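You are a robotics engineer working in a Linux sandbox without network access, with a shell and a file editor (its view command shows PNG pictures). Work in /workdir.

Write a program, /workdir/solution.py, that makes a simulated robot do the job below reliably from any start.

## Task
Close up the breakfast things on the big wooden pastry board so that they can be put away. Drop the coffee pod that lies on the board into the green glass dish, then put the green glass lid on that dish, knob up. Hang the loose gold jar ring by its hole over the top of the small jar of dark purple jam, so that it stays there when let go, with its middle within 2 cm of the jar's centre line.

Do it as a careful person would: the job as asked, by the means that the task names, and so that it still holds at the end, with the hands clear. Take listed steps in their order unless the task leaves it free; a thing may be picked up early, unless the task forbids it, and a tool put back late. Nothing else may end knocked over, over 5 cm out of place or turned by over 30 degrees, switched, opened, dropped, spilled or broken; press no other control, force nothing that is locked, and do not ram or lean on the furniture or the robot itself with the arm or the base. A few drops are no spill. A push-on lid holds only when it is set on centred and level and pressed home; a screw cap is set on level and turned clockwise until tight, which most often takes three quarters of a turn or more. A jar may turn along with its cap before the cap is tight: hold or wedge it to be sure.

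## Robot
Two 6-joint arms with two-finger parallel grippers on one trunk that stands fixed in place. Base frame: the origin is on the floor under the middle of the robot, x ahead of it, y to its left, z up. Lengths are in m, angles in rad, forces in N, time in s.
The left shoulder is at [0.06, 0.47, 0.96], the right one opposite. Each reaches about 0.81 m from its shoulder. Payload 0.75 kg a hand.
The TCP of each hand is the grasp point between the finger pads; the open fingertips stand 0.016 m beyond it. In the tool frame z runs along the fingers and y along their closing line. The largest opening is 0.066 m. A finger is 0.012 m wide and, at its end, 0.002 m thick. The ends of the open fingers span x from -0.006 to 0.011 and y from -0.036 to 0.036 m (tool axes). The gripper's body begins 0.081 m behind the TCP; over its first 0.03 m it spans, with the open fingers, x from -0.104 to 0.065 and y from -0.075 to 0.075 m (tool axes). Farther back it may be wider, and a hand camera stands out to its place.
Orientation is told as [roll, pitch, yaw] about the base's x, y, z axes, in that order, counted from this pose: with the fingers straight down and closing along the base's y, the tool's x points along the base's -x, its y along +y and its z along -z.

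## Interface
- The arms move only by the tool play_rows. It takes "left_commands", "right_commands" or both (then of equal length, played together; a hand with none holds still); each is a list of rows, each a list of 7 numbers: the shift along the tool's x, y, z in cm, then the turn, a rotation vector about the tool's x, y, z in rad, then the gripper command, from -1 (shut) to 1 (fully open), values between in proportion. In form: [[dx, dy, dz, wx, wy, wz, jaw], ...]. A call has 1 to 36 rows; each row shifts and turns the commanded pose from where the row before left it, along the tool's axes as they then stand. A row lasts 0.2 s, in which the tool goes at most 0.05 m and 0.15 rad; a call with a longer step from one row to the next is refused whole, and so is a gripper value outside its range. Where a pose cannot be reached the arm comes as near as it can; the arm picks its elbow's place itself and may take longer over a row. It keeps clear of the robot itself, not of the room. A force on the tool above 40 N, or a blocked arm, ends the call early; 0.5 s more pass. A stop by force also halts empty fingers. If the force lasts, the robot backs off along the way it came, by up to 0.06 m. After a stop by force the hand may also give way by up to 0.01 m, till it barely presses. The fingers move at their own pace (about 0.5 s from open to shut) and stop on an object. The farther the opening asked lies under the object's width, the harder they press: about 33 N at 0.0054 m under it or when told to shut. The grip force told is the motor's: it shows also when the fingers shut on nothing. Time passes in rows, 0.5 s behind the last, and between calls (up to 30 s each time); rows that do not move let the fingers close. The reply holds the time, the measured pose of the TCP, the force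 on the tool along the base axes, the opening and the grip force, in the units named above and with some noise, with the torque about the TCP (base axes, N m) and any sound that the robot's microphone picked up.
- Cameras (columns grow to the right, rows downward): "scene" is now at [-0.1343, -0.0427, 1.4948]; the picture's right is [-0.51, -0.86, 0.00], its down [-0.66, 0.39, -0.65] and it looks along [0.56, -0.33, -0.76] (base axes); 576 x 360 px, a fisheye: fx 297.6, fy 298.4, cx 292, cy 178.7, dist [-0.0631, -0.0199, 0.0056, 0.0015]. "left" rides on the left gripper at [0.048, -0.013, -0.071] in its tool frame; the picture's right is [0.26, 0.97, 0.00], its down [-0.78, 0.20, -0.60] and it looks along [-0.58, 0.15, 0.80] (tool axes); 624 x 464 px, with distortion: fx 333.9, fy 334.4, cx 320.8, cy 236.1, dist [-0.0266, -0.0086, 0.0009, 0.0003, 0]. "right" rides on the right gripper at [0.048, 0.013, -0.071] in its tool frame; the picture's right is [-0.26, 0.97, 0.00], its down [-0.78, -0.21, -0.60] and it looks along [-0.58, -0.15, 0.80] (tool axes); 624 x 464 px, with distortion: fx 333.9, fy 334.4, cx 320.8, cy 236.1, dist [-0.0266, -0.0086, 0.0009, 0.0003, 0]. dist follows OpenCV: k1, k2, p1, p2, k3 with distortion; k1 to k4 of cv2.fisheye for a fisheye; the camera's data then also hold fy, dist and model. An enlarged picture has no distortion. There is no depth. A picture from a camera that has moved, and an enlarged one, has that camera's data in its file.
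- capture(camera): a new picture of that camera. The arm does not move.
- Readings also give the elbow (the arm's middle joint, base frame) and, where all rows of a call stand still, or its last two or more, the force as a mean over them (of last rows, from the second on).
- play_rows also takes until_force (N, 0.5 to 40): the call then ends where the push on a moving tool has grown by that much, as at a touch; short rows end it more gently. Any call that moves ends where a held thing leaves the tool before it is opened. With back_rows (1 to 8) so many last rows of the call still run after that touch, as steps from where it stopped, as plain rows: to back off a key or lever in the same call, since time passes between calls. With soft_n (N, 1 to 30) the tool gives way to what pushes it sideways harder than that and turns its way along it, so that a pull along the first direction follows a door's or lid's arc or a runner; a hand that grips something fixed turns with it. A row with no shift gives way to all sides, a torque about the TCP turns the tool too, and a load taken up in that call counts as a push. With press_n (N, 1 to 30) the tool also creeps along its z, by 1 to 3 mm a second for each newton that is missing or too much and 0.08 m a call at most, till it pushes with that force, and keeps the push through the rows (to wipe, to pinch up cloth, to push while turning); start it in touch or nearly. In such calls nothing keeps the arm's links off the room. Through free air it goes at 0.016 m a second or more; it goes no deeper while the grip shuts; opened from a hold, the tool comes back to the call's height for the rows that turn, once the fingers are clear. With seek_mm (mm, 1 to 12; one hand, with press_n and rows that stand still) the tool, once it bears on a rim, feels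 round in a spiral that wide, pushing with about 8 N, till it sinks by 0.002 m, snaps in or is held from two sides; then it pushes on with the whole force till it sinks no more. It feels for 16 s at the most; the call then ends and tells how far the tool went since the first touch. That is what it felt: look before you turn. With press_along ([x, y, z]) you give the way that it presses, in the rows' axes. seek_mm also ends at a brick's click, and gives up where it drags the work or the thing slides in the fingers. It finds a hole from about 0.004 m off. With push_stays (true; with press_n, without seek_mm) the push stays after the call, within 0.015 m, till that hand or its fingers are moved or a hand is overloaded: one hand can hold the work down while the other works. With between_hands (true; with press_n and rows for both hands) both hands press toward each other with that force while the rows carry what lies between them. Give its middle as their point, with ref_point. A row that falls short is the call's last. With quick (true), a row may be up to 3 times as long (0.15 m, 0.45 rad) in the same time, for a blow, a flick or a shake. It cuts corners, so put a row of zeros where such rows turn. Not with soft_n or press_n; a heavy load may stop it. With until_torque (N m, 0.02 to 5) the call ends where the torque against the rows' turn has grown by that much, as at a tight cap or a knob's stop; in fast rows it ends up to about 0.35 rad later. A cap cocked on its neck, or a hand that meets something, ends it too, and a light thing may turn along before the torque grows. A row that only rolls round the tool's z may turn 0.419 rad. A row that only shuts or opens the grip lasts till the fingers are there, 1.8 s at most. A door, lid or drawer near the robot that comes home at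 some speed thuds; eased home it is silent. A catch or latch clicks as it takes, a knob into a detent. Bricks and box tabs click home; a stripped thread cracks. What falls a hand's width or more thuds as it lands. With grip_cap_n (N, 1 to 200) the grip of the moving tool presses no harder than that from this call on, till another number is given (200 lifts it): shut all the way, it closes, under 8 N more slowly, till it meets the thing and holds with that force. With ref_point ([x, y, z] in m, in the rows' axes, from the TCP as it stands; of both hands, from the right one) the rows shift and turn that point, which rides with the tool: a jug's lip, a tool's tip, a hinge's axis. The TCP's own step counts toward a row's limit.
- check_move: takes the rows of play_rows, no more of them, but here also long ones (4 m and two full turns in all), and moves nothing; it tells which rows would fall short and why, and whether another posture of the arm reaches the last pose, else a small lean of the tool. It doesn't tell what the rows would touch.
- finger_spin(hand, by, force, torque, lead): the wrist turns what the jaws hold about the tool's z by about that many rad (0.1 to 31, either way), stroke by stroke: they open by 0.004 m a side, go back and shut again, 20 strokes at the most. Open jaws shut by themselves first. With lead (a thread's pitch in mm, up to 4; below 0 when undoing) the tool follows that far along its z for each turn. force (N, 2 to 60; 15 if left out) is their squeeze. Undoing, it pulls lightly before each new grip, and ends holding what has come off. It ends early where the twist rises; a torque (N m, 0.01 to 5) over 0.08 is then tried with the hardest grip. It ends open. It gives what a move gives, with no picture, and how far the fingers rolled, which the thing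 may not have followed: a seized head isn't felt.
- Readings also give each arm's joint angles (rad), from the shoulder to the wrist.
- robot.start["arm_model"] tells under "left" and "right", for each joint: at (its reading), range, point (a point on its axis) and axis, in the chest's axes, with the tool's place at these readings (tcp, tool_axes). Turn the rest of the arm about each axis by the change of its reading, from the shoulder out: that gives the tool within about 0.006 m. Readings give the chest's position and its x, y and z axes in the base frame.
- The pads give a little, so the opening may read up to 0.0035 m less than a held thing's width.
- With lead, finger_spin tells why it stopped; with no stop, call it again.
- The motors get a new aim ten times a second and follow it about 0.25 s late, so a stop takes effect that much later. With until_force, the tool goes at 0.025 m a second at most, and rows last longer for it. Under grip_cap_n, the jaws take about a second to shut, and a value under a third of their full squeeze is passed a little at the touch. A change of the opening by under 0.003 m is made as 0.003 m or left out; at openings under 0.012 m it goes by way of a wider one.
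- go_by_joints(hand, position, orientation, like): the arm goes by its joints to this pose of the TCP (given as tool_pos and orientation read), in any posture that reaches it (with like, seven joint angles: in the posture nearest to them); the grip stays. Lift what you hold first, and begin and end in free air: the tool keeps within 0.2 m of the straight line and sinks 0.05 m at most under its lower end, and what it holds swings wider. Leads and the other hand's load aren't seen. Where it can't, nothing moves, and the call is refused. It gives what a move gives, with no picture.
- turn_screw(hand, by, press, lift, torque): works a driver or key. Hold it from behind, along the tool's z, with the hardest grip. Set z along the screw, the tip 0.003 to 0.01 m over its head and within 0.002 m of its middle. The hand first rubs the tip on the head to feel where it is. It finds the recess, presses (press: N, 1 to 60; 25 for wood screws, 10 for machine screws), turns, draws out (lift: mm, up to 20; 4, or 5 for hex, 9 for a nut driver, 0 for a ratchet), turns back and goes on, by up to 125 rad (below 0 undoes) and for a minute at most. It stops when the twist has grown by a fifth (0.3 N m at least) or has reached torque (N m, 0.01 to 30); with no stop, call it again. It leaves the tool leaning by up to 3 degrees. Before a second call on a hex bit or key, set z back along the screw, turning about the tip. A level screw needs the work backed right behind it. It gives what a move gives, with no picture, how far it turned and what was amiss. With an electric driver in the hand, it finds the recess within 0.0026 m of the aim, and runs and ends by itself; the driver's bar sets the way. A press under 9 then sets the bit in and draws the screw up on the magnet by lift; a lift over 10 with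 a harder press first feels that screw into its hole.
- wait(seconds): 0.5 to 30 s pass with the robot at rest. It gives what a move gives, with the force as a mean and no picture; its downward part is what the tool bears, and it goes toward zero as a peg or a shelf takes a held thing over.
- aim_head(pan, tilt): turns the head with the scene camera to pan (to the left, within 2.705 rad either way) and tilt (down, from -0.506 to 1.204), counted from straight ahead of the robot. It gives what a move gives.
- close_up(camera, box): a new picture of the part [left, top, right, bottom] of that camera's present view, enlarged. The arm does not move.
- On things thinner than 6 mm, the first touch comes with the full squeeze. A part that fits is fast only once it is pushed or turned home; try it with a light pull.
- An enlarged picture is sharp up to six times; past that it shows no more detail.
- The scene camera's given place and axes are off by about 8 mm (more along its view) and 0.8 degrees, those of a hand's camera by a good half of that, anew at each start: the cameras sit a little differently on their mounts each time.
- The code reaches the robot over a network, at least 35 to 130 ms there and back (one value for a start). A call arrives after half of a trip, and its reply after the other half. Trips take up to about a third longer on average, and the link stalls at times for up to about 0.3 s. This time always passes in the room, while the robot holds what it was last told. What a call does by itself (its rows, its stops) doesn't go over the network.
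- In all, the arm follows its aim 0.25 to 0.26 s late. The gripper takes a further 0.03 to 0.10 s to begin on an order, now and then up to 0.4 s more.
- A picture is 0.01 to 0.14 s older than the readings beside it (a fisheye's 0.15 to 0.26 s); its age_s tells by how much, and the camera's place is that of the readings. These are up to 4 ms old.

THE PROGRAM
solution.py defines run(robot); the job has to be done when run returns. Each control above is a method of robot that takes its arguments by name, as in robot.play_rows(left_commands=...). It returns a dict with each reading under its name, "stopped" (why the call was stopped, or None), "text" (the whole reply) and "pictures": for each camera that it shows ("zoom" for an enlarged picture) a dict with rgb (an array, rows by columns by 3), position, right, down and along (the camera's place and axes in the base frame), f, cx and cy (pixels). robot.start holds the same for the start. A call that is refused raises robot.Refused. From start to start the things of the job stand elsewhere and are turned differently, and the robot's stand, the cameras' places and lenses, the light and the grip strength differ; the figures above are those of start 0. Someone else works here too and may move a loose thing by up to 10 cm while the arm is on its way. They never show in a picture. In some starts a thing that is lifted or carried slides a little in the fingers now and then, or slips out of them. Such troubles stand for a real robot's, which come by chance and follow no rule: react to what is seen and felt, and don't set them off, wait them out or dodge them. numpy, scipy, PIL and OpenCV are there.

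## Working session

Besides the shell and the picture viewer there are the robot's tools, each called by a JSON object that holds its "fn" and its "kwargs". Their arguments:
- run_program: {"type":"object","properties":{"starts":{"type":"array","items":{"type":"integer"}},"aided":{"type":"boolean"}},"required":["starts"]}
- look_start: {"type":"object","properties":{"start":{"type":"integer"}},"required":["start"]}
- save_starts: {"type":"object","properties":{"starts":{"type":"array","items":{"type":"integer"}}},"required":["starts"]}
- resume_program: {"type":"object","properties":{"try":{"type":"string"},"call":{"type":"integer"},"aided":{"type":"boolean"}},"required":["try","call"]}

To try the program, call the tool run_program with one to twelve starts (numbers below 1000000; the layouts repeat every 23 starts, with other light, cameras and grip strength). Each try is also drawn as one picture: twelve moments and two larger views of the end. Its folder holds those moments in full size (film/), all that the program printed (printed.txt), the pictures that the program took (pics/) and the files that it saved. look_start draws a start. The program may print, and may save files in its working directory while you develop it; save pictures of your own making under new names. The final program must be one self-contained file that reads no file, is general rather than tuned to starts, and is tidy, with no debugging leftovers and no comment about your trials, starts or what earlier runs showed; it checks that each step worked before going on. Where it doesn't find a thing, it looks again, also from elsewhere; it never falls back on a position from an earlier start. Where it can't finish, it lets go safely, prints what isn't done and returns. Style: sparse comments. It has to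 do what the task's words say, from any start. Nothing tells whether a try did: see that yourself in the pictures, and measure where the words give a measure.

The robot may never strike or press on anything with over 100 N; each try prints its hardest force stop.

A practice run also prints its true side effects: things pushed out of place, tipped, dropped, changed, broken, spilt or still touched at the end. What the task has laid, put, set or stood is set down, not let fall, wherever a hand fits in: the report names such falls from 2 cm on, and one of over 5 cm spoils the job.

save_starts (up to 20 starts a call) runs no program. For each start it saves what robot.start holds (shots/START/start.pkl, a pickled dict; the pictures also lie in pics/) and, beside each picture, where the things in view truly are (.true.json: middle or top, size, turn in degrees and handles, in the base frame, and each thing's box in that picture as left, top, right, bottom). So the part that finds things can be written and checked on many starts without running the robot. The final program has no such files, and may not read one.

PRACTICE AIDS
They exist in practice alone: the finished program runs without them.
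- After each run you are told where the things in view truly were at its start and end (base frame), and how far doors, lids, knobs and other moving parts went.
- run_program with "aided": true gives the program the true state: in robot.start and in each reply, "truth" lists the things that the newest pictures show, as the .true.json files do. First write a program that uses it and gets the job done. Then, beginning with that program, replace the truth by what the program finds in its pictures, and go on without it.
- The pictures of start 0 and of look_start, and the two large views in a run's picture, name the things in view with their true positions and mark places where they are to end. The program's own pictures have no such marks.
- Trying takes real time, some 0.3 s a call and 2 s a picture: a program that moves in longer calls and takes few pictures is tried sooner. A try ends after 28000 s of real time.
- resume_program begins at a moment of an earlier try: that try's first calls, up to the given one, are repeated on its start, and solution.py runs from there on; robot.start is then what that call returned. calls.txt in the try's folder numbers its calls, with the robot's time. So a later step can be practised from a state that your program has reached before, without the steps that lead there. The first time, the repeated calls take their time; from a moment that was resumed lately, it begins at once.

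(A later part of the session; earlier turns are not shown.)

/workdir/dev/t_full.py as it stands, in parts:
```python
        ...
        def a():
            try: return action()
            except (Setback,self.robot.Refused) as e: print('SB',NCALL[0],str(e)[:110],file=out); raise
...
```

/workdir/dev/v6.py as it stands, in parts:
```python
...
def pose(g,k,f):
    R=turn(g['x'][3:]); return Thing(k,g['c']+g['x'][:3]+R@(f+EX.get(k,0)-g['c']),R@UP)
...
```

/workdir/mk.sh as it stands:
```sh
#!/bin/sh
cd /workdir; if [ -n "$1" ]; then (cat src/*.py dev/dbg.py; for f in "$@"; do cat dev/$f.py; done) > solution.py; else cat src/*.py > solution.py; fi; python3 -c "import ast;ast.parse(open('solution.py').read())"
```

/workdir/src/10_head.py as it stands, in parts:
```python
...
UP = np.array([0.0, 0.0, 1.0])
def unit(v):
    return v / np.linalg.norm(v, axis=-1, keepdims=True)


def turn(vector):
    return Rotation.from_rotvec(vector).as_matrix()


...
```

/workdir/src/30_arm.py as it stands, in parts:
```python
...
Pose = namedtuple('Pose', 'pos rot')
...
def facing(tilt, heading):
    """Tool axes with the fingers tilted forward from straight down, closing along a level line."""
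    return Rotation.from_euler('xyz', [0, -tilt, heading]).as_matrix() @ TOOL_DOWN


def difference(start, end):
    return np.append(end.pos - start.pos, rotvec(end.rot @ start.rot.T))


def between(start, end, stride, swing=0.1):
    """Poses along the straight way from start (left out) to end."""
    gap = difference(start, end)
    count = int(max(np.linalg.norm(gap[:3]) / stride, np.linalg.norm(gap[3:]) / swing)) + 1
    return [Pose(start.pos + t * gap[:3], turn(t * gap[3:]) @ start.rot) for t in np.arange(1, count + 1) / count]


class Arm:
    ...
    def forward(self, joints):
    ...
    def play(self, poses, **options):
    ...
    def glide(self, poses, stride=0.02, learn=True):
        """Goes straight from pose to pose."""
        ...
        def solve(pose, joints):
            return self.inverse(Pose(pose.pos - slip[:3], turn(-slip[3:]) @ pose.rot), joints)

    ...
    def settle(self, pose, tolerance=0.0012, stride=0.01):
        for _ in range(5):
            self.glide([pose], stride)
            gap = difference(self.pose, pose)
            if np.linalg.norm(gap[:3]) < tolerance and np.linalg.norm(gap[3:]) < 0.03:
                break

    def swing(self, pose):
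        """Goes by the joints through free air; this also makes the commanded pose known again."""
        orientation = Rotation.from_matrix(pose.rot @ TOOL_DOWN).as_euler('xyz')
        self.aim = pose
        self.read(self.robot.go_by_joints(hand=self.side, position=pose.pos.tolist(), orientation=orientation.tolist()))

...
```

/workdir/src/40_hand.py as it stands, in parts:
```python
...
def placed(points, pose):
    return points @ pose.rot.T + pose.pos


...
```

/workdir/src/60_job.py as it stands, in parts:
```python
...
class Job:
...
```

View /workdir/pics/a.png

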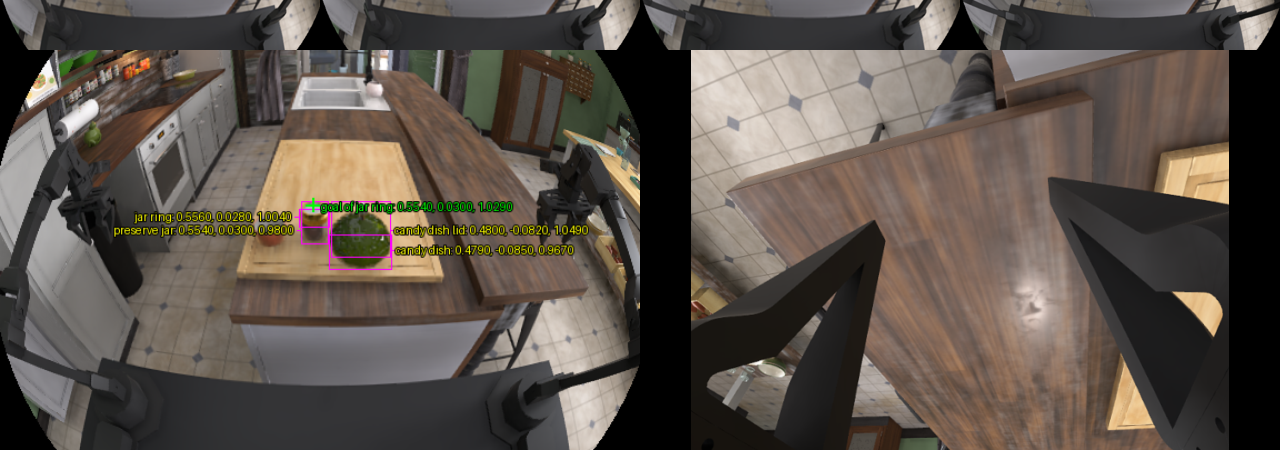

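```bash
cd /workdir; cat > dev/t_cr.py <<'E'
def creep(h,point,goal,share,way):
    reached,jac=h.forward(h.joints); arm=h.pose.rot@point
    J=jac[:3,:3]+np.cross(jac[3:,:3].T,arm).T
    dq=np.linalg.solve(J,goal-placed(point,h.pose))*share
    dq=np.where(dq*way>0,dq,0)
    st=jac[:,:3]@dq
    aim=Pose(h.aim.pos+st[:3],turn(st[3:])@h.aim.rot)
    h.play(between(h.aim,aim,0.003))
    return dq
def run(robot):
    job=Job(robot); h=job.hands[0]; h.swing(h.home); rng=np.random.default_rng(0); pt=np.array([0.005,-0.031,0.02])
    for tilt,head,spot in ((0.6,-0.55,[0.53,0.13,1.15]),(1.0,-0.6,[0.62,0.1,1.12])):
        rot=facing(tilt,head); spot=np.array(spot); out=unit((spot-h.shoulder)*[1,1,0]); lat=np.cross(UP,out); F=np.array([out,lat,UP])*1000
        P=lambda c: Pose(c-rot@pt,rot)
        h.glide([P(spot+0.03*UP)],0.03); h.settle(P(spot+0.03*UP))
        for k in range(5):
            g=spot+rng.normal(0,0.002,3); E=lambda: F@(placed(pt,h.pose)-g)
            h.glide([P(g+0.022*UP-0.012*out-0.010*lat)],0.005); j0=h.joints
            h.glide([P(g+0.012*UP-0.004*out-0.004*lat)],0.005); way=np.sign(h.joints-j0)[:3]; o=[way,E()]
            for hh,sh in ((0.005,0.7),(0.004,0.8),(0.003,1.0),(0,1.0),(-0.005,1.0)):
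                creep(h,pt,g+hh*UP,sh,way); o.append(E())
            print(*o)
E
./mk.sh t_cr
```

```text
(no output)
```

{"fn": "run_program", "kwargs": {"starts": [3,4], "aided": true}}

```text
start 3: the program ran to its end; ended at 98 s after 80 calls; force stops 0; side effects: none; picture: runs/042_start3/film.png
truly, at the start (base frame, m): coffee pod middle [0.441, 0.235, 0.956], turned 0.0 degrees; candy dish middle [0.461, 0.015, 0.967], turned 0.0 degrees; candy dish lid middle [0.461, -0.135, 0.983], turned 0.0 degrees; jar ring middle [0.443, 0.14, 0.942], turned 0.0 degrees; preserve jar middle [0.536, 0.13, 0.98], turned 0.0 degrees; ramekin middle [0.531, 0.245, 0.957], turned 0.0 degrees
truly, at the end (base frame, m): coffee pod middle [0.441, 0.235, 0.956], turned 0.0 degrees; candy dish middle [0.461, 0.015, 0.967], turned 0.0 degrees; candy dish lid middle [0.461, -0.135, 0.983], turned 0.0 degrees; jar ring middle [0.443, 0.14, 0.942], turned 0.0 degrees; preserve jar middle [0.536, 0.13, 0.98], turned 0.0 degrees; ramekin middle [0.531, 0.245, 0.957], turned 0.0 degrees; pastry board middle [0.781, 0.052, 0.922], turned -2.0 degrees
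[-1. -1. -1.] [-12.2  -4.2  26.4] [-8.  -2.2 27.6] [-8.5 -0.6 30. ] [-8.6 -0.  30. ] [-8.6 -0.  30. ] [-8.6 -0.  30. ]
[-1.  1.  1.] [-5.5 -4.5 18.9] [-1.7 -0.7  7.9] [0.2 0.1 1.4] [0.3 0.1 1.5] [ 0.1 -0.1  0.9] [ 0.5  0.  -3.1]
[-1.  1. -1.] [-5.4 -3.6  6.2] [-0.3 -0.2  4.7] [-0.1  0.2  5. ] [1.2 0.3 3.7] [1.2 0.3 3.6] [1.2 0.3 3.6]
[-1.  1.  1.] [-3.2 -4.4 14.3] [-0.4 -1.6  5.1] [-0.4  0.4  5.2] [-0.1  1.   4.6] [ 1.   0.5 -4.2] [ 0.8  0.5 -4.6]
[-1.  1.  1.] [-4.  -3.2  6.9] [-1.5 -1.1 -2.1] [-1.5 -0.6 -2.1] [-0.7 -0.2 -2.2] [-0.6  0.2 -3.2] [-0.4  1.  -6.1]
[-1.  1. -1.] [-6.2 -5.5  9.3] [-1.9 -1.4  6.2] [-0.1 -0.8  4.7] [0.1 0.5 4.1] [0.5 0.7 4.8] [1.6 0.9 1.4]
[-1.  1.  1.] [-6.4 -4.1 12.4] [-1.5 -0.4  0.8] [-1.2 -0.3  1.4] [-0.3 -0.1 -1.4] [-0.3 -0.1 -1.5] [ 0.3 -0.  -4.2]
[-1.  1.  1.] [-4.2 -4.3  4.6] [-2.  -0.2 -4.8] [-1.4 -0.  -9.2] [-1.4 -0.  -9.2] [-1.4 -0.  -9.2] [-1.1  0.  -9.1]
[-1.  1.  1.] [-4.3 -4.2  6.5] [-1.3 -1.4  1.2] [-1.1 -0.7  0.7] [-0.5  0.6 -3.6] [-0.5  0.6 -3.7] [-0.5  1.  -3.6]
[-1.  1. -1.] [-5.6 -5.2 10. ] [-0.7 -1.8  6. ] [-0.4 -0.3  6.8] [1.1 1.5 3.2] [1.2 1.5 3.3] [1.2 1.5 3.3]

start 4: the program ran to its end; ended at 93 s after 81 calls; force stops 0; side effects: none; picture: runs/042_start4/film.png
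truly, at the start (base frame, m): coffee pod middle [0.459, 0.135, 0.956], turned 0.0 degrees; candy dish middle [0.479, -0.085, 0.967], turned 0.0 degrees; candy dish lid middle [0.479, -0.235, 0.983], turned 0.0 degrees; jar ring middle [0.461, 0.04, 0.942], turned 0.0 degrees; preserve jar middle [0.554, 0.03, 0.98], turned 0.0 degrees; ramekin middle [0.549, 0.145, 0.957], turned 0.0 degrees
truly, at the end (base frame, m): coffee pod middle [0.459, 0.135, 0.956], turned 0.0 degrees; candy dish middle [0.479, -0.085, 0.967], turned 0.0 degrees; candy dish lid middle [0.479, -0.235, 0.983], turned 0.0 degrees; jar ring middle [0.461, 0.04, 0.942], turned 0.0 degrees; preserve jar middle [0.554, 0.03, 0.98], turned 0.0 degrees; ramekin middle [0.549, 0.145, 0.957], turned 0.0 degrees; pastry board middle [0.799, -0.048, 0.922], turned -2.0 degrees
[-1.  1.  1.] [-4.3 -4.1  7.3] [-1.  -2.6  2.6] [ 0.5  0.5 -3.8] [ 0.6  0.6 -4. ] [ 0.6  0.6 -4. ] [-1.1  0.7 -3.2]
[-1.  1.  1.] [-3.4 -5.1 10. ] [-1.5  0.   7.4] [-0.2  0.5  3.4] [-0.2  0.4  3.3] [ 0.5  0.4 -2.2] [ 1.8  0.4 -9.6]
[-1.  1.  1.] [-4.  -2.3 13.3] [-0.9 -1.5  3.9] [-0.7 -0.1  4.2] [ 1.1  0.2 -1.6] [ 0.1  0.6 -0.9] [ 0.3  1.1 -4.2]
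[-1.  1.  1.] [-4.4 -4.8 10. ] [-1.4 -1.   1.4] [-0.3 -0.2 -4.6] [-0.2  0.2 -4.7] [-0.2  0.2 -4.7] [-0.2  0.2 -4.7]
[-1.  1.  1.] [-4.5 -3.8  7.9] [-1.6 -1.1 -0.8] [-1.4 -1.  -4.5] [-0.9 -0.1 -5.5] [-0.9  0.  -5.5] [ 0.2  0.1 -6.9]
[-1.  1. -1.] [-4.3 -4.4  8.6] [-2.  -1.1  6.4] [0.4 0.2 5.4] [0.9 0.2 5.1] [0.9 0.2 5.1] [0.9 0.2 5.1]
[-1.  1. -1.] [-4.2 -5.  11.8] [-1.6 -1.8  7.1] [ 1.2 -0.6  6. ] [0.8 0.8 6. ] [0.9 0.9 5.9] [1.3 1.  4.5]
[-1.  1. -1.] [-3.4 -3.7 13.3] [-0.9 -1.   8.8] [-0.6  0.2  5.7] [0.4 0.8 3.1] [0.6 0.6 1.3] [0.6 0.6 1.3]
[-1.  1. -1.] [-3.8 -2.8 12.7] [-1.6 -2.1  7.5] [-0.5 -0.4  4.8] [0.1 1.2 3.1] [0.4 1.2 2.2] [1.  1.3 0.8]
[-1.  1. -1.] [-4.5 -4.4 11.5] [-1.9 -1.4  7.2] [ 0.6 -0.5  5.4] [ 0.6 -0.5  5.4] [1.  0.2 4.8] [1.  1.2 4.2]
```

```bash
cd /workdir; cat > dev/t_cr.py <<'E'
def command(h,joints):
    slip=difference(h.forward(h.joints)[0],h.reading); a=h.forward(joints)[0]
    return Pose(a.pos+slip[:3],turn(slip[3:])@a.rot)
def nudge(h,step,gain=0.6):
    leads=h.leads(h.pose); j=h.joints; way=np.array([step>0,step<0])
    push=command(h,j+step+np.select(way,leads,leads.mean(0)))
    h.play(between(h.aim,push,0.006)+[push,push,command(h,j+step+leads.mean(0))])
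    h.learnt=h.learnt+gain*(j+step-h.joints)*way
def plan(h,point,goal):
    jac=h.forward(h.joints)[1]; J=(jac[:3]+np.cross(jac[3:].T,h.pose.rot@point).T)*[1,1,0,1,1,0]
    return np.linalg.pinv(J*[1,1,0,1,2,0])@(goal-placed(point,h.pose))*[1,1,0,1,2,0],J
def run(robot):
    job=Job(robot); h=job.hands[0]; h.swing(h.home); rng=np.random.default_rng(0); pt=np.array([0.005,-0.031,0.02])
    for tilt,head,spot in ((0.6,-0.55,[0.53,0.13,1.15]),(1.0,-0.6,[0.62,0.1,1.12])):
        rot=facing(tilt,head); spot=np.array(spot); out=unit((spot-h.shoulder)*[1,1,0]); lat=np.cross(UP,out); F=np.array([out,lat,UP])*1000
        P=lambda c: Pose(c-rot@pt,rot)
        h.glide([P(spot+0.03*UP)],0.03); h.settle(P(spot+0.03*UP))
        for k in range(4):
            g=spot+rng.normal(0,0.002,3); E=lambda: F@(placed(pt,h.pose)-g)
            h.glide([P(g+0.022*UP)],0.005); h.settle(P(g+0.010*UP),0.002); o=[]
            for i in range(8):
                dq,J=plan(h,pt,g); e=-J@(dq*[1,0,0,1,1,0]); o.append(f'{np.linalg.norm(e[:2])*1000:.1f}')
                if np.linalg.norm(e[:2])<0.0004: break
                dq[1]=0; nudge(h,dq*(np.abs(dq)*np.linalg.norm(J,axis=0)>0.0002))
            o.append(E()); dq,J=plan(h,pt,g-0.005*UP); nudge(h,dq*[0,1,0,0,0,0]); e=E(); print(*o,e,'at0',(e-F@J[:,1]/(F@J[:,1])[2]*e[2])[:2])
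E
./mk.sh t_cr
```

```text
(no output)
```

{"fn": "run_program", "kwargs": {"starts": [3,4], "aided": true}}

```text
start 3: the program ran to its end; ended at 138 s after 92 calls; force stops 0; side effects: none; picture: runs/043_start3/film.png
truly, at the start (base frame, m): coffee pod middle [0.441, 0.235, 0.956], turned 0.0 degrees; candy dish middle [0.461, 0.015, 0.967], turned 0.0 degrees; candy dish lid middle [0.461, -0.135, 0.983], turned 0.0 degrees; jar ring middle [0.443, 0.14, 0.942], turned 0.0 degrees; preserve jar middle [0.536, 0.13, 0.98], turned 0.0 degrees; ramekin middle [0.531, 0.245, 0.957], turned 0.0 degrees
truly, at the end (base frame, m): coffee pod middle [0.441, 0.235, 0.956], turned 0.0 degrees; candy dish middle [0.461, 0.015, 0.967], turned 0.0 degrees; candy dish lid middle [0.461, -0.135, 0.983], turned 0.0 degrees; jar ring middle [0.443, 0.14, 0.942], turned 0.0 degrees; preserve jar middle [0.536, 0.13, 0.98], turned 0.0 degrees; ramekin middle [0.531, 0.245, 0.957], turned 0.0 degrees; pastry board middle [0.781, 0.052, 0.922], turned -2.0 degrees
3.2 0.9 0.8 1.5 2.4 0.9 0.8 0.6 [  3.    0.  -12.5] [  0.4  -0.2 -10.7] at0 [-2.8 -0.4]
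2.3 1.1 1.3 0.5 1.7 2.1 3.5 2.2 [  2.2  -0.  -15.6] [-1.2  0.  -9.9] at0 [-4.1 -0.1]
3.0 0.8 0.7 0.8 1.2 0.6 0.9 1.0 [-3.5 -0.1 13.7] [  3.5   0.2 -10.6] at0 [-0.2  0. ]
2.2 0.6 0.2 [-4.3  0.  12.1] [ 0.8  0.3 -2.6] at0 [-0.1  0.2]
1.9 1.6 2.3 0.6 1.0 1.1 0.8 0.8 [ 0.3  0.5 -4.9] [-0.2  0.6 -3.4] at0 [-1.   0.6]
1.0 1.6 0.7 1.3 0.8 0.5 0.1 [-1.1 -0.2  4.7] [ 0.9 -0.3 -6.2] at0 [-0.7 -0.4]
1.4 0.7 0.6 0.6 0.3 [-3.2 -0.2 11. ] [ 0.4 -0.   0. ] at0 [ 0.4 -0. ]
2.5 0.3 [-2.3  0.1  8.2] [ 0.6  0.2 -1.2] at0 [0.2 0.2]

start 4: the program ran to its end; ended at 112 s after 72 calls; force stops 0; side effects: none; picture: runs/043_start4/film.png
truly, at the start (base frame, m): coffee pod middle [0.459, 0.135, 0.956], turned 0.0 degrees; candy dish middle [0.479, -0.085, 0.967], turned 0.0 degrees; candy dish lid middle [0.479, -0.235, 0.983], turned 0.0 degrees; jar ring middle [0.461, 0.04, 0.942], turned 0.0 degrees; preserve jar middle [0.554, 0.03, 0.98], turned 0.0 degrees; ramekin middle [0.549, 0.145, 0.957], turned 0.0 degrees
truly, at the end (base frame, m): coffee pod middle [0.459, 0.135, 0.956], turned 0.0 degrees; candy dish middle [0.479, -0.085, 0.967], turned 0.0 degrees; candy dish lid middle [0.479, -0.235, 0.983], turned 0.0 degrees; jar ring middle [0.461, 0.04, 0.942], turned 0.0 degrees; preserve jar middle [0.554, 0.03, 0.98], turned 0.0 degrees; ramekin middle [0.549, 0.145, 0.957], turned 0.0 degrees; pastry board middle [0.799, -0.048, 0.922], turned -2.0 degrees
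1.9 1.2 0.6 1.2 1.1 0.2 [-3.  -0.3  9.1] [-1.   0.5  3.5] at0 [0.2 0.6]
2.9 0.7 0.5 0.7 0.0 [-3.7 -0.1 10.7] [-0.7 -0.3  2.4] at0 [ 0.2 -0.3]
2.0 1.3 1.4 2.3 2.5 2.7 0.8 1.5 [-17.3  -1.3  49.6] [3.5 0.6 0.8] at0 [3.9 0.6]
3.1 1.0 1.7 1.1 0.8 1.8 1.7 0.9 [-15.   -0.1  42.5] [ 5.2  1.1 -5.3] at0 [3. 1.]
2.1 0.7 1.4 1.8 2.5 0.2 [-3.  -0.3 12.4] [ 0.6 -1.4 -1.2] at0 [ 0.3 -1.4]
2.2 0.9 1.1 0.8 0.3 [-0.9  0.2  3.1] [-1.1  0.9 -2.1] at0 [-1.6  0.9]
1.3 0.3 [-1.5  0.2  5.4] [ 0.3  0.3 -3.9] at0 [-0.6  0.2]
1.7 0.3 [-1.9 -0.1  6.4] [-0.6  0.7 -2.1] at0 [-1.1  0.6]
```

```bash
cd /workdir && wc -l src/* && cat src/10_head.py src/30_arm.py src/40_hand.py
```

```text
   32 src/10_head.py
  233 src/20_vision.py
  137 src/30_arm.py
  111 src/40_hand.py
  160 src/50_board.py
  139 src/55_plan.py
  254 src/60_job.py
 1066 total
from collections import namedtuple

import cv2
import numpy as np
from scipy.spatial.transform import Rotation

UP = np.array([0.0, 0.0, 1.0])


def unit(v):
    return v / np.linalg.norm(v, axis=-1, keepdims=True)


def turn(vector):
    return Rotation.from_rotvec(vector).as_matrix()


def rotvec(matrix):
    return Rotation.from_matrix(matrix).as_rotvec()


def across(axis):
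    """Two unit vectors square to an axis."""
    first = unit(np.cross(axis, np.eye(3)[np.argmin(np.abs(axis))]))
    return np.array([first, np.cross(axis, first)])


def lattice(half_x, half_y, step):
    nx, ny = round(half_x / step), round(half_y / step)
    return step * np.array([(i, j) for i in range(-nx, nx + 1) for j in range(-ny, ny + 1)], float)


JOINTS = [0, 1, 3, 4, 5, 6]
TOOL_DOWN = np.diag([-1.0, 1.0, -1.0])
OPEN = 0.066

Pose = namedtuple('Pose', 'pos rot')


class Setback(Exception):
    """A step did not go as planned and has to be begun again."""


def facing(tilt, heading):
    """Tool axes with the fingers tilted forward from straight down, closing along a level line."""
    return Rotation.from_euler('xyz', [0, -tilt, heading]).as_matrix() @ TOOL_DOWN


def difference(start, end):
    return np.append(end.pos - start.pos, rotvec(end.rot @ start.rot.T))


def between(start, end, stride, swing=0.1):
    """Poses along the straight way from start (left out) to end."""
    gap = difference(start, end)
    count = int(max(np.linalg.norm(gap[:3]) / stride, np.linalg.norm(gap[3:]) / swing)) + 1
    return [Pose(start.pos + t * gap[:3], turn(t * gap[3:]) @ start.rot) for t in np.arange(1, count + 1) / count]


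class Arm:
    """One arm. Its joints stick, so each is commanded ahead of its goal by a lead that is learnt while moving."""

    def __init__(self, robot, side):
        self.robot, self.side = robot, side
        self.model = {k: np.array(v) for k, v in robot.start['arm_model'][side].items()}
        self.chest = np.array(robot.start['chest position'])
        self.shoulder = self.chest + self.model['point'][1]
        self.learnt = np.zeros((2, 6))
        self.lean = np.eye(3)
        self.opening = OPEN
        self.read(robot.start)
        self.aim = self.reading

    @property
    def pose(self):
        """The reading, turned by the lean that the hand's camera has shown it to have."""
        return Pose(self.reading.pos, self.lean @ self.reading.rot)

    def read(self, reply):
        rot = Rotation.from_euler('xyz', reply[self.side + '_orientation']).as_matrix() @ TOOL_DOWN
        self.reading = Pose(np.array(reply[self.side + '_tool_pos']), rot)
        self.joints = np.array(reply[self.side + '_joint angles'])[JOINTS]
        self.width = reply[self.side + '_gripper_width']
        self.squeeze = reply[self.side + '_finger_force']
        if reply['stopped']:
            self.aim = self.reading
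            raise Setback(f'the {self.side} arm was stopped: {reply["stopped"]}')

    def forward(self, joints):
        rot, pos, axes, pivots = np.eye(3), self.chest, [], []
        for j, angle in zip(JOINTS, joints):
            axis, point = self.model['axis'][j], self.model['point'][j]
            axes.append(rot @ axis)
            pivots.append(rot @ point + pos)
            rot = rot @ turn(axis * (angle - self.model['at'][j]))
            pos = pivots[-1] - rot @ point
        pose = Pose(rot @ self.model['tcp'] + pos, rot @ self.model['tool_axes'].T)
        return pose, np.hstack([np.cross(axes, pose.pos - pivots), axes]).T

    def inverse(self, pose, joints):
        for _ in range(30):
            reached, jacobian = self.forward(joints)
            step = np.linalg.solve(jacobian.T @ jacobian + 1e-5 * np.eye(6), jacobian.T @ difference(reached, pose))
            joints = joints + step / max(1, np.abs(step).max() / 0.3)
            if np.abs(step).max() < 1e-4:
                break
        return joints

    def wrist(self, pose):
        return pose.pos - 0.2 * pose.rot[:, 2] - self.shoulder

    def leads(self, pose):
        """Lead of each joint when it turns up (first row) and down."""
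        shoulder = -0.04 - 0.122 * (np.hypot(*self.wrist(pose)[:2]) - 0.45)
        return self.learnt + [[0.004, 0, 0.003, 0.003, 0.008, 0.005],
                              [-0.003, min(shoulder, -0.01), -0.022, -0.007, -0.008, -0.005]]

    def play(self, poses, **options):
        rows, jaw = [], float(np.clip(2 * self.opening / OPEN - 1, -1, 1))
        for goal in poses:
            for pose in between(self.aim, goal, 0.045, 0.14):
                shift, spin = difference(self.aim, pose).reshape(2, 3) @ self.aim.rot
                rows.append([*(100 * shift).tolist(), *spin.tolist(), jaw])
                self.aim = pose
        for first in range(0, len(rows), 36):
            self.read(self.robot.play_rows(**{self.side + '_commands': rows[first:first + 36]}, **options))

    def glide(self, poses, stride=0.02, learn=True):
        """Goes straight from pose to pose."""
        poses = [Pose(pose.pos, self.lean.T @ pose.rot) for pose in poses]
        slip = difference(self.forward(self.joints)[0], self.reading)

        def solve(pose, joints):
            return self.inverse(Pose(pose.pos - slip[:3], turn(-slip[3:]) @ pose.rot), joints)

        joints = anchor = self.joints
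        lead = solve(self.aim, joints) - joints
        way, aims = np.zeros(6), []
        for start, end in zip([self.reading] + poses, poses):
            for pose in between(start, end, stride):
                joints = solve(pose, joints)
                moving = np.abs(joints - anchor) > [0.0006, 0.0006, 0.001, 0.0015, 0.0015, 0.003]
                way, anchor = np.where(moving, np.sign(joints - anchor), way), np.where(moving, joints, anchor)
                lead = np.select([way > 0, way < 0], self.leads(pose), lead)
                aim = self.forward(joints + lead)[0]
                aims.append(Pose(aim.pos + slip[:3], turn(slip[3:]) @ aim.rot))
        self.play(aims + aims[-1:])
        if learn:
            surplus = solve(self.aim, self.joints) - self.joints - self.leads(self.pose)
            self.learnt = np.clip(self.learnt + 0.7 * surplus * [way > 0, way < 0], -0.04, 0.04)

    def settle(self, pose, tolerance=0.0012, stride=0.01):
        for _ in range(5):
            self.glide([pose], stride)
            gap = difference(self.pose, pose)
            if np.linalg.norm(gap[:3]) < tolerance and np.linalg.norm(gap[3:]) < 0.03:
                break

    def swing(self, pose):
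        """Goes by the joints through free air; this also makes the commanded pose known again."""
        orientation = Rotation.from_matrix(pose.rot @ TOOL_DOWN).as_euler('xyz')
        self.aim = pose
        self.read(self.robot.go_by_joints(hand=self.side, position=pose.pos.tolist(), orientation=orientation.tolist()))

    def grip(self, opening, **options):
        self.opening = opening
        self.play([self.aim], **options)


# Cross-sections (z, x from, x to, thickness) of a finger and boxes (x, y, z ranges) of the gripper, in mm.
FINGER = [(16, -2, 8, 1.4), (-14, -7.4, 14.6, 13.3), (-50, -30, 30, 25), (-80, -30, 30, 25)]
BODY = [(-22, 30, -75, 75, -105, -80), (-35, 35, -35, 35, -200, -105), (-125, -30, -22, 22, -140, -90)]
CAMERA = {'left': (40, 66, -28, -2, -100, -69), 'right': (40, 66, 2, 28, -100, -69)}
MOUNTS = np.array([(x, y, z) for x, y in lattice(0.012, 0.012, 0.0012) for z in np.arange(-7, 8) * 0.0018])
BLEND = np.array([[1, 0], [2 / 3, 1 / 3], [1 / 3, 2 / 3], [0, 1]])
FILLING = np.kron(np.kron(BLEND, BLEND), BLEND)


def placed(points, pose):
    return points @ pose.rot.T + pose.pos


def backed(pose, distance):
    return Pose(pose.pos - distance * pose.rot[:, 2], pose.rot)


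def raised(pose, height):
    return Pose(pose.pos + height * UP, pose.rot)


def moved(pose, shift):
    return Pose(pose.pos + shift, pose.rot)


def in_tool(thing, pose):
    return thing._replace(foot=(thing.foot - pose.pos) @ pose.rot, axis=thing.axis @ pose.rot)


def finger_blocks(opening):
    return [np.array([(x, side * (500 * opening + y), z) for z, *xs, thick in ends for x in xs for y in (0, thick)]) / 1000
            for ends in zip(FINGER, FINGER[1:]) for side in (-1, 1)]


class Hand(Arm):
    """An arm with its gripper and camera. bias is its frame's shift from that of the scene camera."""

    def __init__(self, robot, side):
        super().__init__(robot, side)
        self.home = Pose(np.array([0.3, self.shoulder[1], 1.16]), facing(0, 0))
        self.bias, self.doubt = np.zeros(3), np.eye(3) * 0.012 ** 2
        self.mount, self.mount_scores = np.zeros(3), []
        self.held = None

    def blocks(self, opening):
        boxes = [np.array([(x, y, z) for x in b[:2] for y in b[2:4] for z in b[4:]]) / 1000
                 for b in BODY + [CAMERA[self.side]]]
        return finger_blocks(opening) + boxes

    def cloud(self, opening):
        return np.vstack([FILLING @ block for block in self.blocks(opening)])

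    def scene_covers(self):
        return [placed(block, self.pose) - self.bias for block in self.blocks(self.width)]

    def finger_covers(self):
        return [placed(block, self.pose) for block in finger_blocks(self.width)[:4]]

    def tie(self, bias, sight, depth_error):
        """Takes in a measure of the bias that is sharp across a line of sight and less so along it."""
        noise = np.eye(3) * 0.001 ** 2 + np.outer(unit(sight), unit(sight)) * depth_error ** 2
        gain = self.doubt @ np.linalg.inv(self.doubt + noise)
        self.bias = self.bias + gain @ (bias - self.bias)
        self.doubt = self.doubt - gain @ self.doubt + np.eye(3) * 0.001 ** 2

    def holds(self):
        return bool(self.held) and GRIPS[self.held.kind].widths[0] <= self.width <= GRIPS[self.held.kind].widths[1]

    def load(self):
        return self.held._replace(foot=placed(self.held.foot, self.pose), axis=self.pose.rot @ self.held.axis)

    def weigh_mounts(self, view):
        """Scores the camera's possible offsets on its mount by how well the fingertips' outline fits."""
        rows = []
        for block in finger_blocks(self.width)[:2]:
            sight = Sight(view.eye, placed(block.mean(0), self.reading))
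            rows.append(sight.edges(sight.border(placed(block, self.reading)), 80, np.zeros(3)))
        rows = np.vstack(rows)
        tips = Edges(*np.split(rows[(rows[:, :3] - self.reading.pos) @ self.reading.rot[:, 2] > -0.012], 3, axis=1))
        contrasts = view.contrasts(tips, MOUNTS @ self.reading.rot.T, 0.0008)
        self.mount_scores.append(np.tanh(np.linalg.norm(contrasts * [4, 4, 2.5], axis=-1)).mean(1))
        weights = np.exp(80 * np.mean(self.mount_scores, axis=0) - 0.5 * np.sum((MOUNTS / 0.004) ** 2, axis=1))
        weights *= np.linalg.norm(MOUNTS - MOUNTS[np.argmax(weights)], axis=1) < 0.004
        self.mount = weights @ MOUNTS / weights.sum()

    def look(self):
        view = View(self.robot.capture(camera=self.side)['pictures'][self.side])
        if self.held is None and self.width > 0.05:
            self.weigh_mounts(view)
        return self.corrected(view)

    def corrected(self, view):
        view.eye = self.pose.pos + self.lean @ (view.eye - self.pose.pos) - self.pose.rot @ self.mount
        view.axes = view.axes @ self.lean.T
        return view

    def zoom(self, spot, radius):
        """An enlarged view of a spot, in the scene camera's frame."""
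        box = self.look().box(spot + self.bias, radius)
        view = self.corrected(View(self.robot.close_up(camera=self.side, box=box)['pictures']['zoom']))
        view.eye = view.eye - self.bias
        return view

    def straighten(self, upright):
        """Corrects the lean by a thing that is known to stand upright, and gives that thing's corrected place."""
        fix = turn(np.cross(upright.axis, UP))
        self.lean = fix @ self.lean
        centre = self.pose.pos + fix @ (middle(upright) - self.pose.pos)
        return upright._replace(foot=centre - UP * HEIGHT[upright.kind] / 2, axis=UP)
```

```bash
cd /workdir && cat src/60_job.py
```

```text
ATTEMPTS = 6


class Job:
    def __init__(self, robot):
        self.robot = robot
        self.board = Board(robot)
        self.hands = [Hand(robot, 'left'), Hand(robot, 'right')]
        self.placed = set()
        self.origin = self.bare_jar = None

    def prepare(self):
        for hand in self.hands:
            hand.swing(hand.home)
            hand.grip(OPEN)
            hand.look()
        for pan, tilt in HEAD_AIMS:
            self.board.aim(pan, tilt)
            self.board.survey()
            if len(self.board.things) == len(SHAPES):
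                break

    def need(self, *kinds):
        """Finds some things, and sees whether the others that are loose on the board have been moved."""
        for kind in self.board.things.keys() - self.placed - set(kinds):
            self.board.find(kind)
        for kind in kinds:
            if not (self.board.find(kind) or any(self.look_out(hand, kind) for hand in self.hands)):
                raise Setback(f'the {kind} was not found')
        return [self.board.things[kind] for kind in kinds]

    def look_out(self, hand, kind):
        """Looks for a thing from the side of the board, with a hand's camera."""
        side = np.sign(hand.shoulder[1])
        hand.glide([Pose(np.array([0.45, 0.35 * side, 1.15]), facing(0.3, -side))], 0.03)
        view = hand.look()
        hand.glide([hand.home], 0.03)
        view.eye = view.eye - hand.bias
        for guess in self.board.search(view, kind)[:3]:
            if convincing(view, guess):
                self.board.things[kind] = guess
                return True
        return False

    def travel(self, hand, goal):
        """Goes up, across and down, as low as is clear of the things."""
        cloud = np.vstack([hand.cloud(hand.width)] + (solids(hand.held) if hand.held else []))
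        start, goal = hand.pose, within_reach(hand, goal)
        for height in np.arange(min(start.pos[2], goal.pos[2]), 1.25, 0.01):
            ends = [within_reach(hand, raised(p, max(0, height - p.pos[2]))) for p in (start, goal)]
            if all(min(self.board.gaps(placed(cloud, p) - hand.bias).values()) > 0.015
                   for p in between(*ends, 0.015)):
                break
        hand.doubt = hand.doubt + np.eye(3) * min(0.03 * np.linalg.norm(goal.pos - start.pos), 0.008) ** 2
        hand.glide(ends, 0.025)
        hand.settle(goal, 0.003)

    def retreat(self, hand):
        """Puts back what a hand still holds and takes it home."""
        if hand.holds():
            self.travel(hand, raised(self.origin, 0.015))
            self.set_down(hand, self.origin, 0.003)
        if hand.held:
            self.let_go(hand)
        hand.glide([backed(raised(hand.pose, 0.025), 0.025)], 0.006)
        hand.glide([within_reach(hand, raised(hand.pose, hand.home.pos[2] - hand.pose.pos[2])), hand.home], 0.03)
        hand.swing(hand.home)
        hand.grip(OPEN)

    def sight(self, hand, guess, spread):
        """Finds a thing with the hand's camera and ties the hand's frame to it."""
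        view = hand.look()
        thing = view.track(guess, spread, (0.015, 0.015, 0.015, 0.04 if spread > 0.02 else 0.01), hand.finger_covers())
        if thing.score < 0.75 * SURE[guess.kind]:
            raise Setback(f'the {guess.kind} is not where it was')
        if guess.axis[2] > 0.99:
            thing = hand.straighten(thing)
        hand.tie(middle(thing) - middle(self.board.things[thing.kind]), middle(thing) - view.eye, 0.002)
        return thing

    def pick(self, thing, goal, stiffness):
        """Takes up a thing so that it can be brought to a goal, and gives the hand."""
        grip = GRIPS[thing.kind]
        hand, rot, side = choose_grasp(self.board, self.hands, thing, goal, stiffness)
        self.travel(hand, moved(backed(grasp_pose(thing, rot, side), 0.075), hand.bias))
        self.board.expect(thing.kind, hand.scene_covers())
        thing = self.sight(hand, shifted(thing, hand.bias), 0.03)
        hand.grip(grip.opening)
        for distance in (0.04, 0.015):
            hand.settle(backed(grasp_pose(thing, rot, side), distance), 0.002)
            thing = self.sight(hand, thing, 0.009)
        hand.settle(grasp_pose(thing, rot, side))
        hand.grip(0.0, grip_cap_n=grip.force)
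        hand.held, self.origin = in_tool(thing, hand.pose), hand.pose
        if not hand.holds():
            raise Setback(f'the fingers missed the {thing.kind}')
        taken = self.board.things.pop(thing.kind)
        nearest = min(self.board.things.values(), key=lambda t: apart(t, taken) - RADIUS[t.kind])
        away = unit((taken.foot - nearest.foot) * [1, 1, 0])
        hand.glide([moved(hand.pose, 0.02 * UP + 0.005 * away)], 0.005)
        self.check_hold(hand)
        return hand

    def check_hold(self, hand):
        """Makes sure that the load is still in the fingers, and notes how it sits there."""
        load = hand.load()
        if not hand.holds():
            raise Setback(f'the {load.kind} slipped out of the fingers')
        seen = hand.look().track(load, 0.009, (0.005, 0.005, 0.005, 0.1), hand.finger_covers())
        if seen.score > 0.75 * SURE[load.kind]:
            hand.held = in_tool(seen, hand.pose)

    def watch(self, hand, thing):
        """Turns a free hand's camera on a thing from the side, and ties the hand's frame to the thing's top."""
        self.travel(hand, choose_post(self.board, hand, thing))
        view = hand.zoom(top(thing), 0.16)
        covers = self.board.hiding(thing, view.eye)
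        shifts = lattice(0.05, 0.05, 0.002) @ across(unit(top(thing) - view.eye))
        hand.bias = hand.bias + view.best_shifts([thing], shifts, 0.003, covers, 1)[0].foot - thing.foot
        for _ in range(2):
            seen = hand.zoom(top(thing), 0.1).track(thing, 0.006, (0.015, 0.015, 0.015, 0.04), covers)
            if seen.score < 0.85 * SURE[thing.kind]:
                raise Setback(f'the {thing.kind} cannot be seen from the side')
            hand.bias = top(hand.straighten(shifted(seen, hand.bias))) - top(thing)

    def spot_load(self, hand, camera, spread):
        """Ties the hand's frame to the scene camera's by the load, as another camera sees it."""
        guess = shifted(hand.load(), -hand.bias)
        view = camera.zoom(middle(guess), 0.1)
        covers = hand.scene_covers() + (self.board.hiding(guess, view.eye) if guess.kind == 'ring' else [])
        seen = view.track(guess, spread, (spread, spread, spread, 0.07), covers)
        if seen.score > 0.85 * SURE[guess.kind]:
            hand.tie(middle(hand.load()) - middle(seen), middle(seen) - view.eye, 0.0025 / seen.score ** 2)
        return seen

    def bring(self, hand, target, spots, stiffness, hover, without=()):
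        """Carries the load to just above the best of some spots on a target, and gives the pose that puts it there."""
        for _ in range(3):
            held = hand.held
            spot, rot = choose_delivery(self.board, hand, held, spots, stiffness, hover, without)
            self.travel(hand, bringing(held, spot + hand.bias + hover * UP, rot))
            self.check_hold(hand)
            if held.axis @ hand.held.axis > np.cos(0.07):
                break
        self.spot_load(hand, self.board, 0.015)
        self.board.expect(target, hand.scene_covers() + solids(shifted(hand.load(), -hand.bias)))
        return bringing(hand.held, spot + hand.bias, rot)

    def set_down(self, hand, pose, press):
        hand.settle(raised(pose, 0.007))
        hand.glide([raised(pose, -press)], 0.003, learn=False)

    def let_go(self, hand):
        kind, hand.held = hand.held.kind, None
        hand.grip(GRIPS[kind].release, grip_cap_n=200)

    def pod_into_dish(self):
        dish, pod = self.need('dish', 'pod')
        lowest = dish.foot + (0.012 + HEIGHT['pod'] / 2) * UP
        stiffness = 20 * (pod.axis[2] > 0.9)
        hand = self.pick(pod, lowest + 0.035 * UP, stiffness)
        back = unit((hand.shoulder - dish.foot) * [1, 1, 0])
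        spots = [(250 * drop + 30 * near, lowest + drop * UP + near * back)
                 for drop in np.arange(10) * 0.004 for near in (0, 0.012, 0.024)]
        hand.settle(self.bring(hand, 'dish', spots, stiffness, 0.04), 0.003)
        self.let_go(hand)

    def lid_onto_dish(self):
        dish, lid = self.need('dish', 'lid')
        spot = dish.foot + (HEIGHT['dish'] + HEIGHT['lid'] / 2) * UP
        hand = self.pick(lid, spot + 0.015 * UP, 300)
        self.set_down(hand, self.bring(hand, 'dish', [(0, spot)], 300, 0.02), 0.007)
        self.let_go(hand)

    def ring_onto_jar(self):
        """The ring's hole barely takes the jar's top, so the free hand watches from the side as well."""
        jar, ring = self.need('jar', 'ring')
        self.bare_jar = self.board.top_colours(jar)
        spot = top(jar) + HEIGHT['ring'] / 2 * UP
        hand = self.pick(ring, spot + 0.04 * UP, 150)
        free = next(other for other in self.hands if other is not hand)
        cameras = [self.board, free] if self.tried(lambda: self.watch(free, jar)) else [self.board]
        rot = self.bring(hand, 'jar', [(0, spot)], 300, 0.035, ['jar']).rot
        if (rot @ hand.held.axis)[2] < np.cos(0.25):
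            raise Setback('the ring sits askew in the fingers')
        self.spot_load(hand, cameras[-1], 0.012)
        self.seat(hand, top(jar), rot, cameras)
        self.let_go(hand)

    def seat(self, hand, spot, level, cameras):
        """Hooks the ring's free side over the jar's edge, draws it against the jar and lowers it level."""
        free_side = np.sign(hand.held.foot[1]) * level[:, 1]
        tipped = turn(0.2 * np.cross(UP, free_side)) @ level
        lean = tipped @ hand.held.axis * [1, 1, 0]

        def at(rot, aside, height):
            return Pose(spot + hand.bias + aside * unit(lean) + height * UP - rot @ hand.held.foot, rot)

        hand.settle(at(tipped, 0.004, 0.007 + RADIUS['ring'] * np.linalg.norm(lean)))
        for stage in ([(tipped, 0.004, 0.001)], [(tipped, -0.002, -0.002)], [(level, -0.003, -0.006)], []):
            for camera in cameras:
                self.spot_load(hand, camera, 0.005)
            if stage:
                hand.glide([at(*s) for s in stage], 0.002, learn=False)

    def pod_is_in(self):
        return self.board.pod_share(*self.need('dish')) > 0.06

    def lid_is_on(self):
        dish = self.board.things['dish']
        lid = self.board.lid_over(dish)
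        if lid:
            self.board.things['lid'] = lid
        return bool(lid) and apart(lid, dish) < 0.008 and lid.axis[2] > np.cos(0.12)

    def ring_is_on(self):
        if self.bare_jar is None or 'ring' in self.board.things:
            return False
        jar = self.board.things['jar']
        change = self.board.top_colours(jar) - self.bare_jar
        self.covered = np.mean(np.linalg.norm(change - np.median(change, axis=(0, 1)), axis=-1) > 0.25)
        ring = self.board.ring_over(jar)
        return self.covered > 0.12 and bool(ring) and apart(ring, jar) < 0.02

    def tried(self, action):
        """Does an action and gives its result; after a setback it says so and gives False."""
        try:
            return action() is not False
        except (Setback, self.robot.Refused) as setback:
            print(f'Setback: {setback}')
            return False

    def see_through(self, kind, step, check):
        for _ in range(ATTEMPTS):
            self.tried(step)
            for hand in self.hands:
                for _ in range(3):
                    if np.linalg.norm(hand.pose.pos - hand.home.pos) > 0.04:
                        self.tried(lambda: self.retreat(hand))
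            if self.tried(lambda: bool(check())):
                self.placed |= {kind, 'dish'} if kind == 'lid' else {kind}
                return True
        return False


def run(robot):
    job = Job(robot)
    steps = [('pod', job.pod_into_dish, job.pod_is_in),
             ('lid', job.lid_onto_dish, job.lid_is_on),
             ('ring', job.ring_onto_jar, job.ring_is_on)]
    job.tried(job.prepare)
    while steps and job.see_through(*steps[0]):
        steps.pop(0)
    print('Not done: ' + ', '.join(step.__name__.replace('_', ' ') for _, step, _ in steps) if steps else 'Done.')
```

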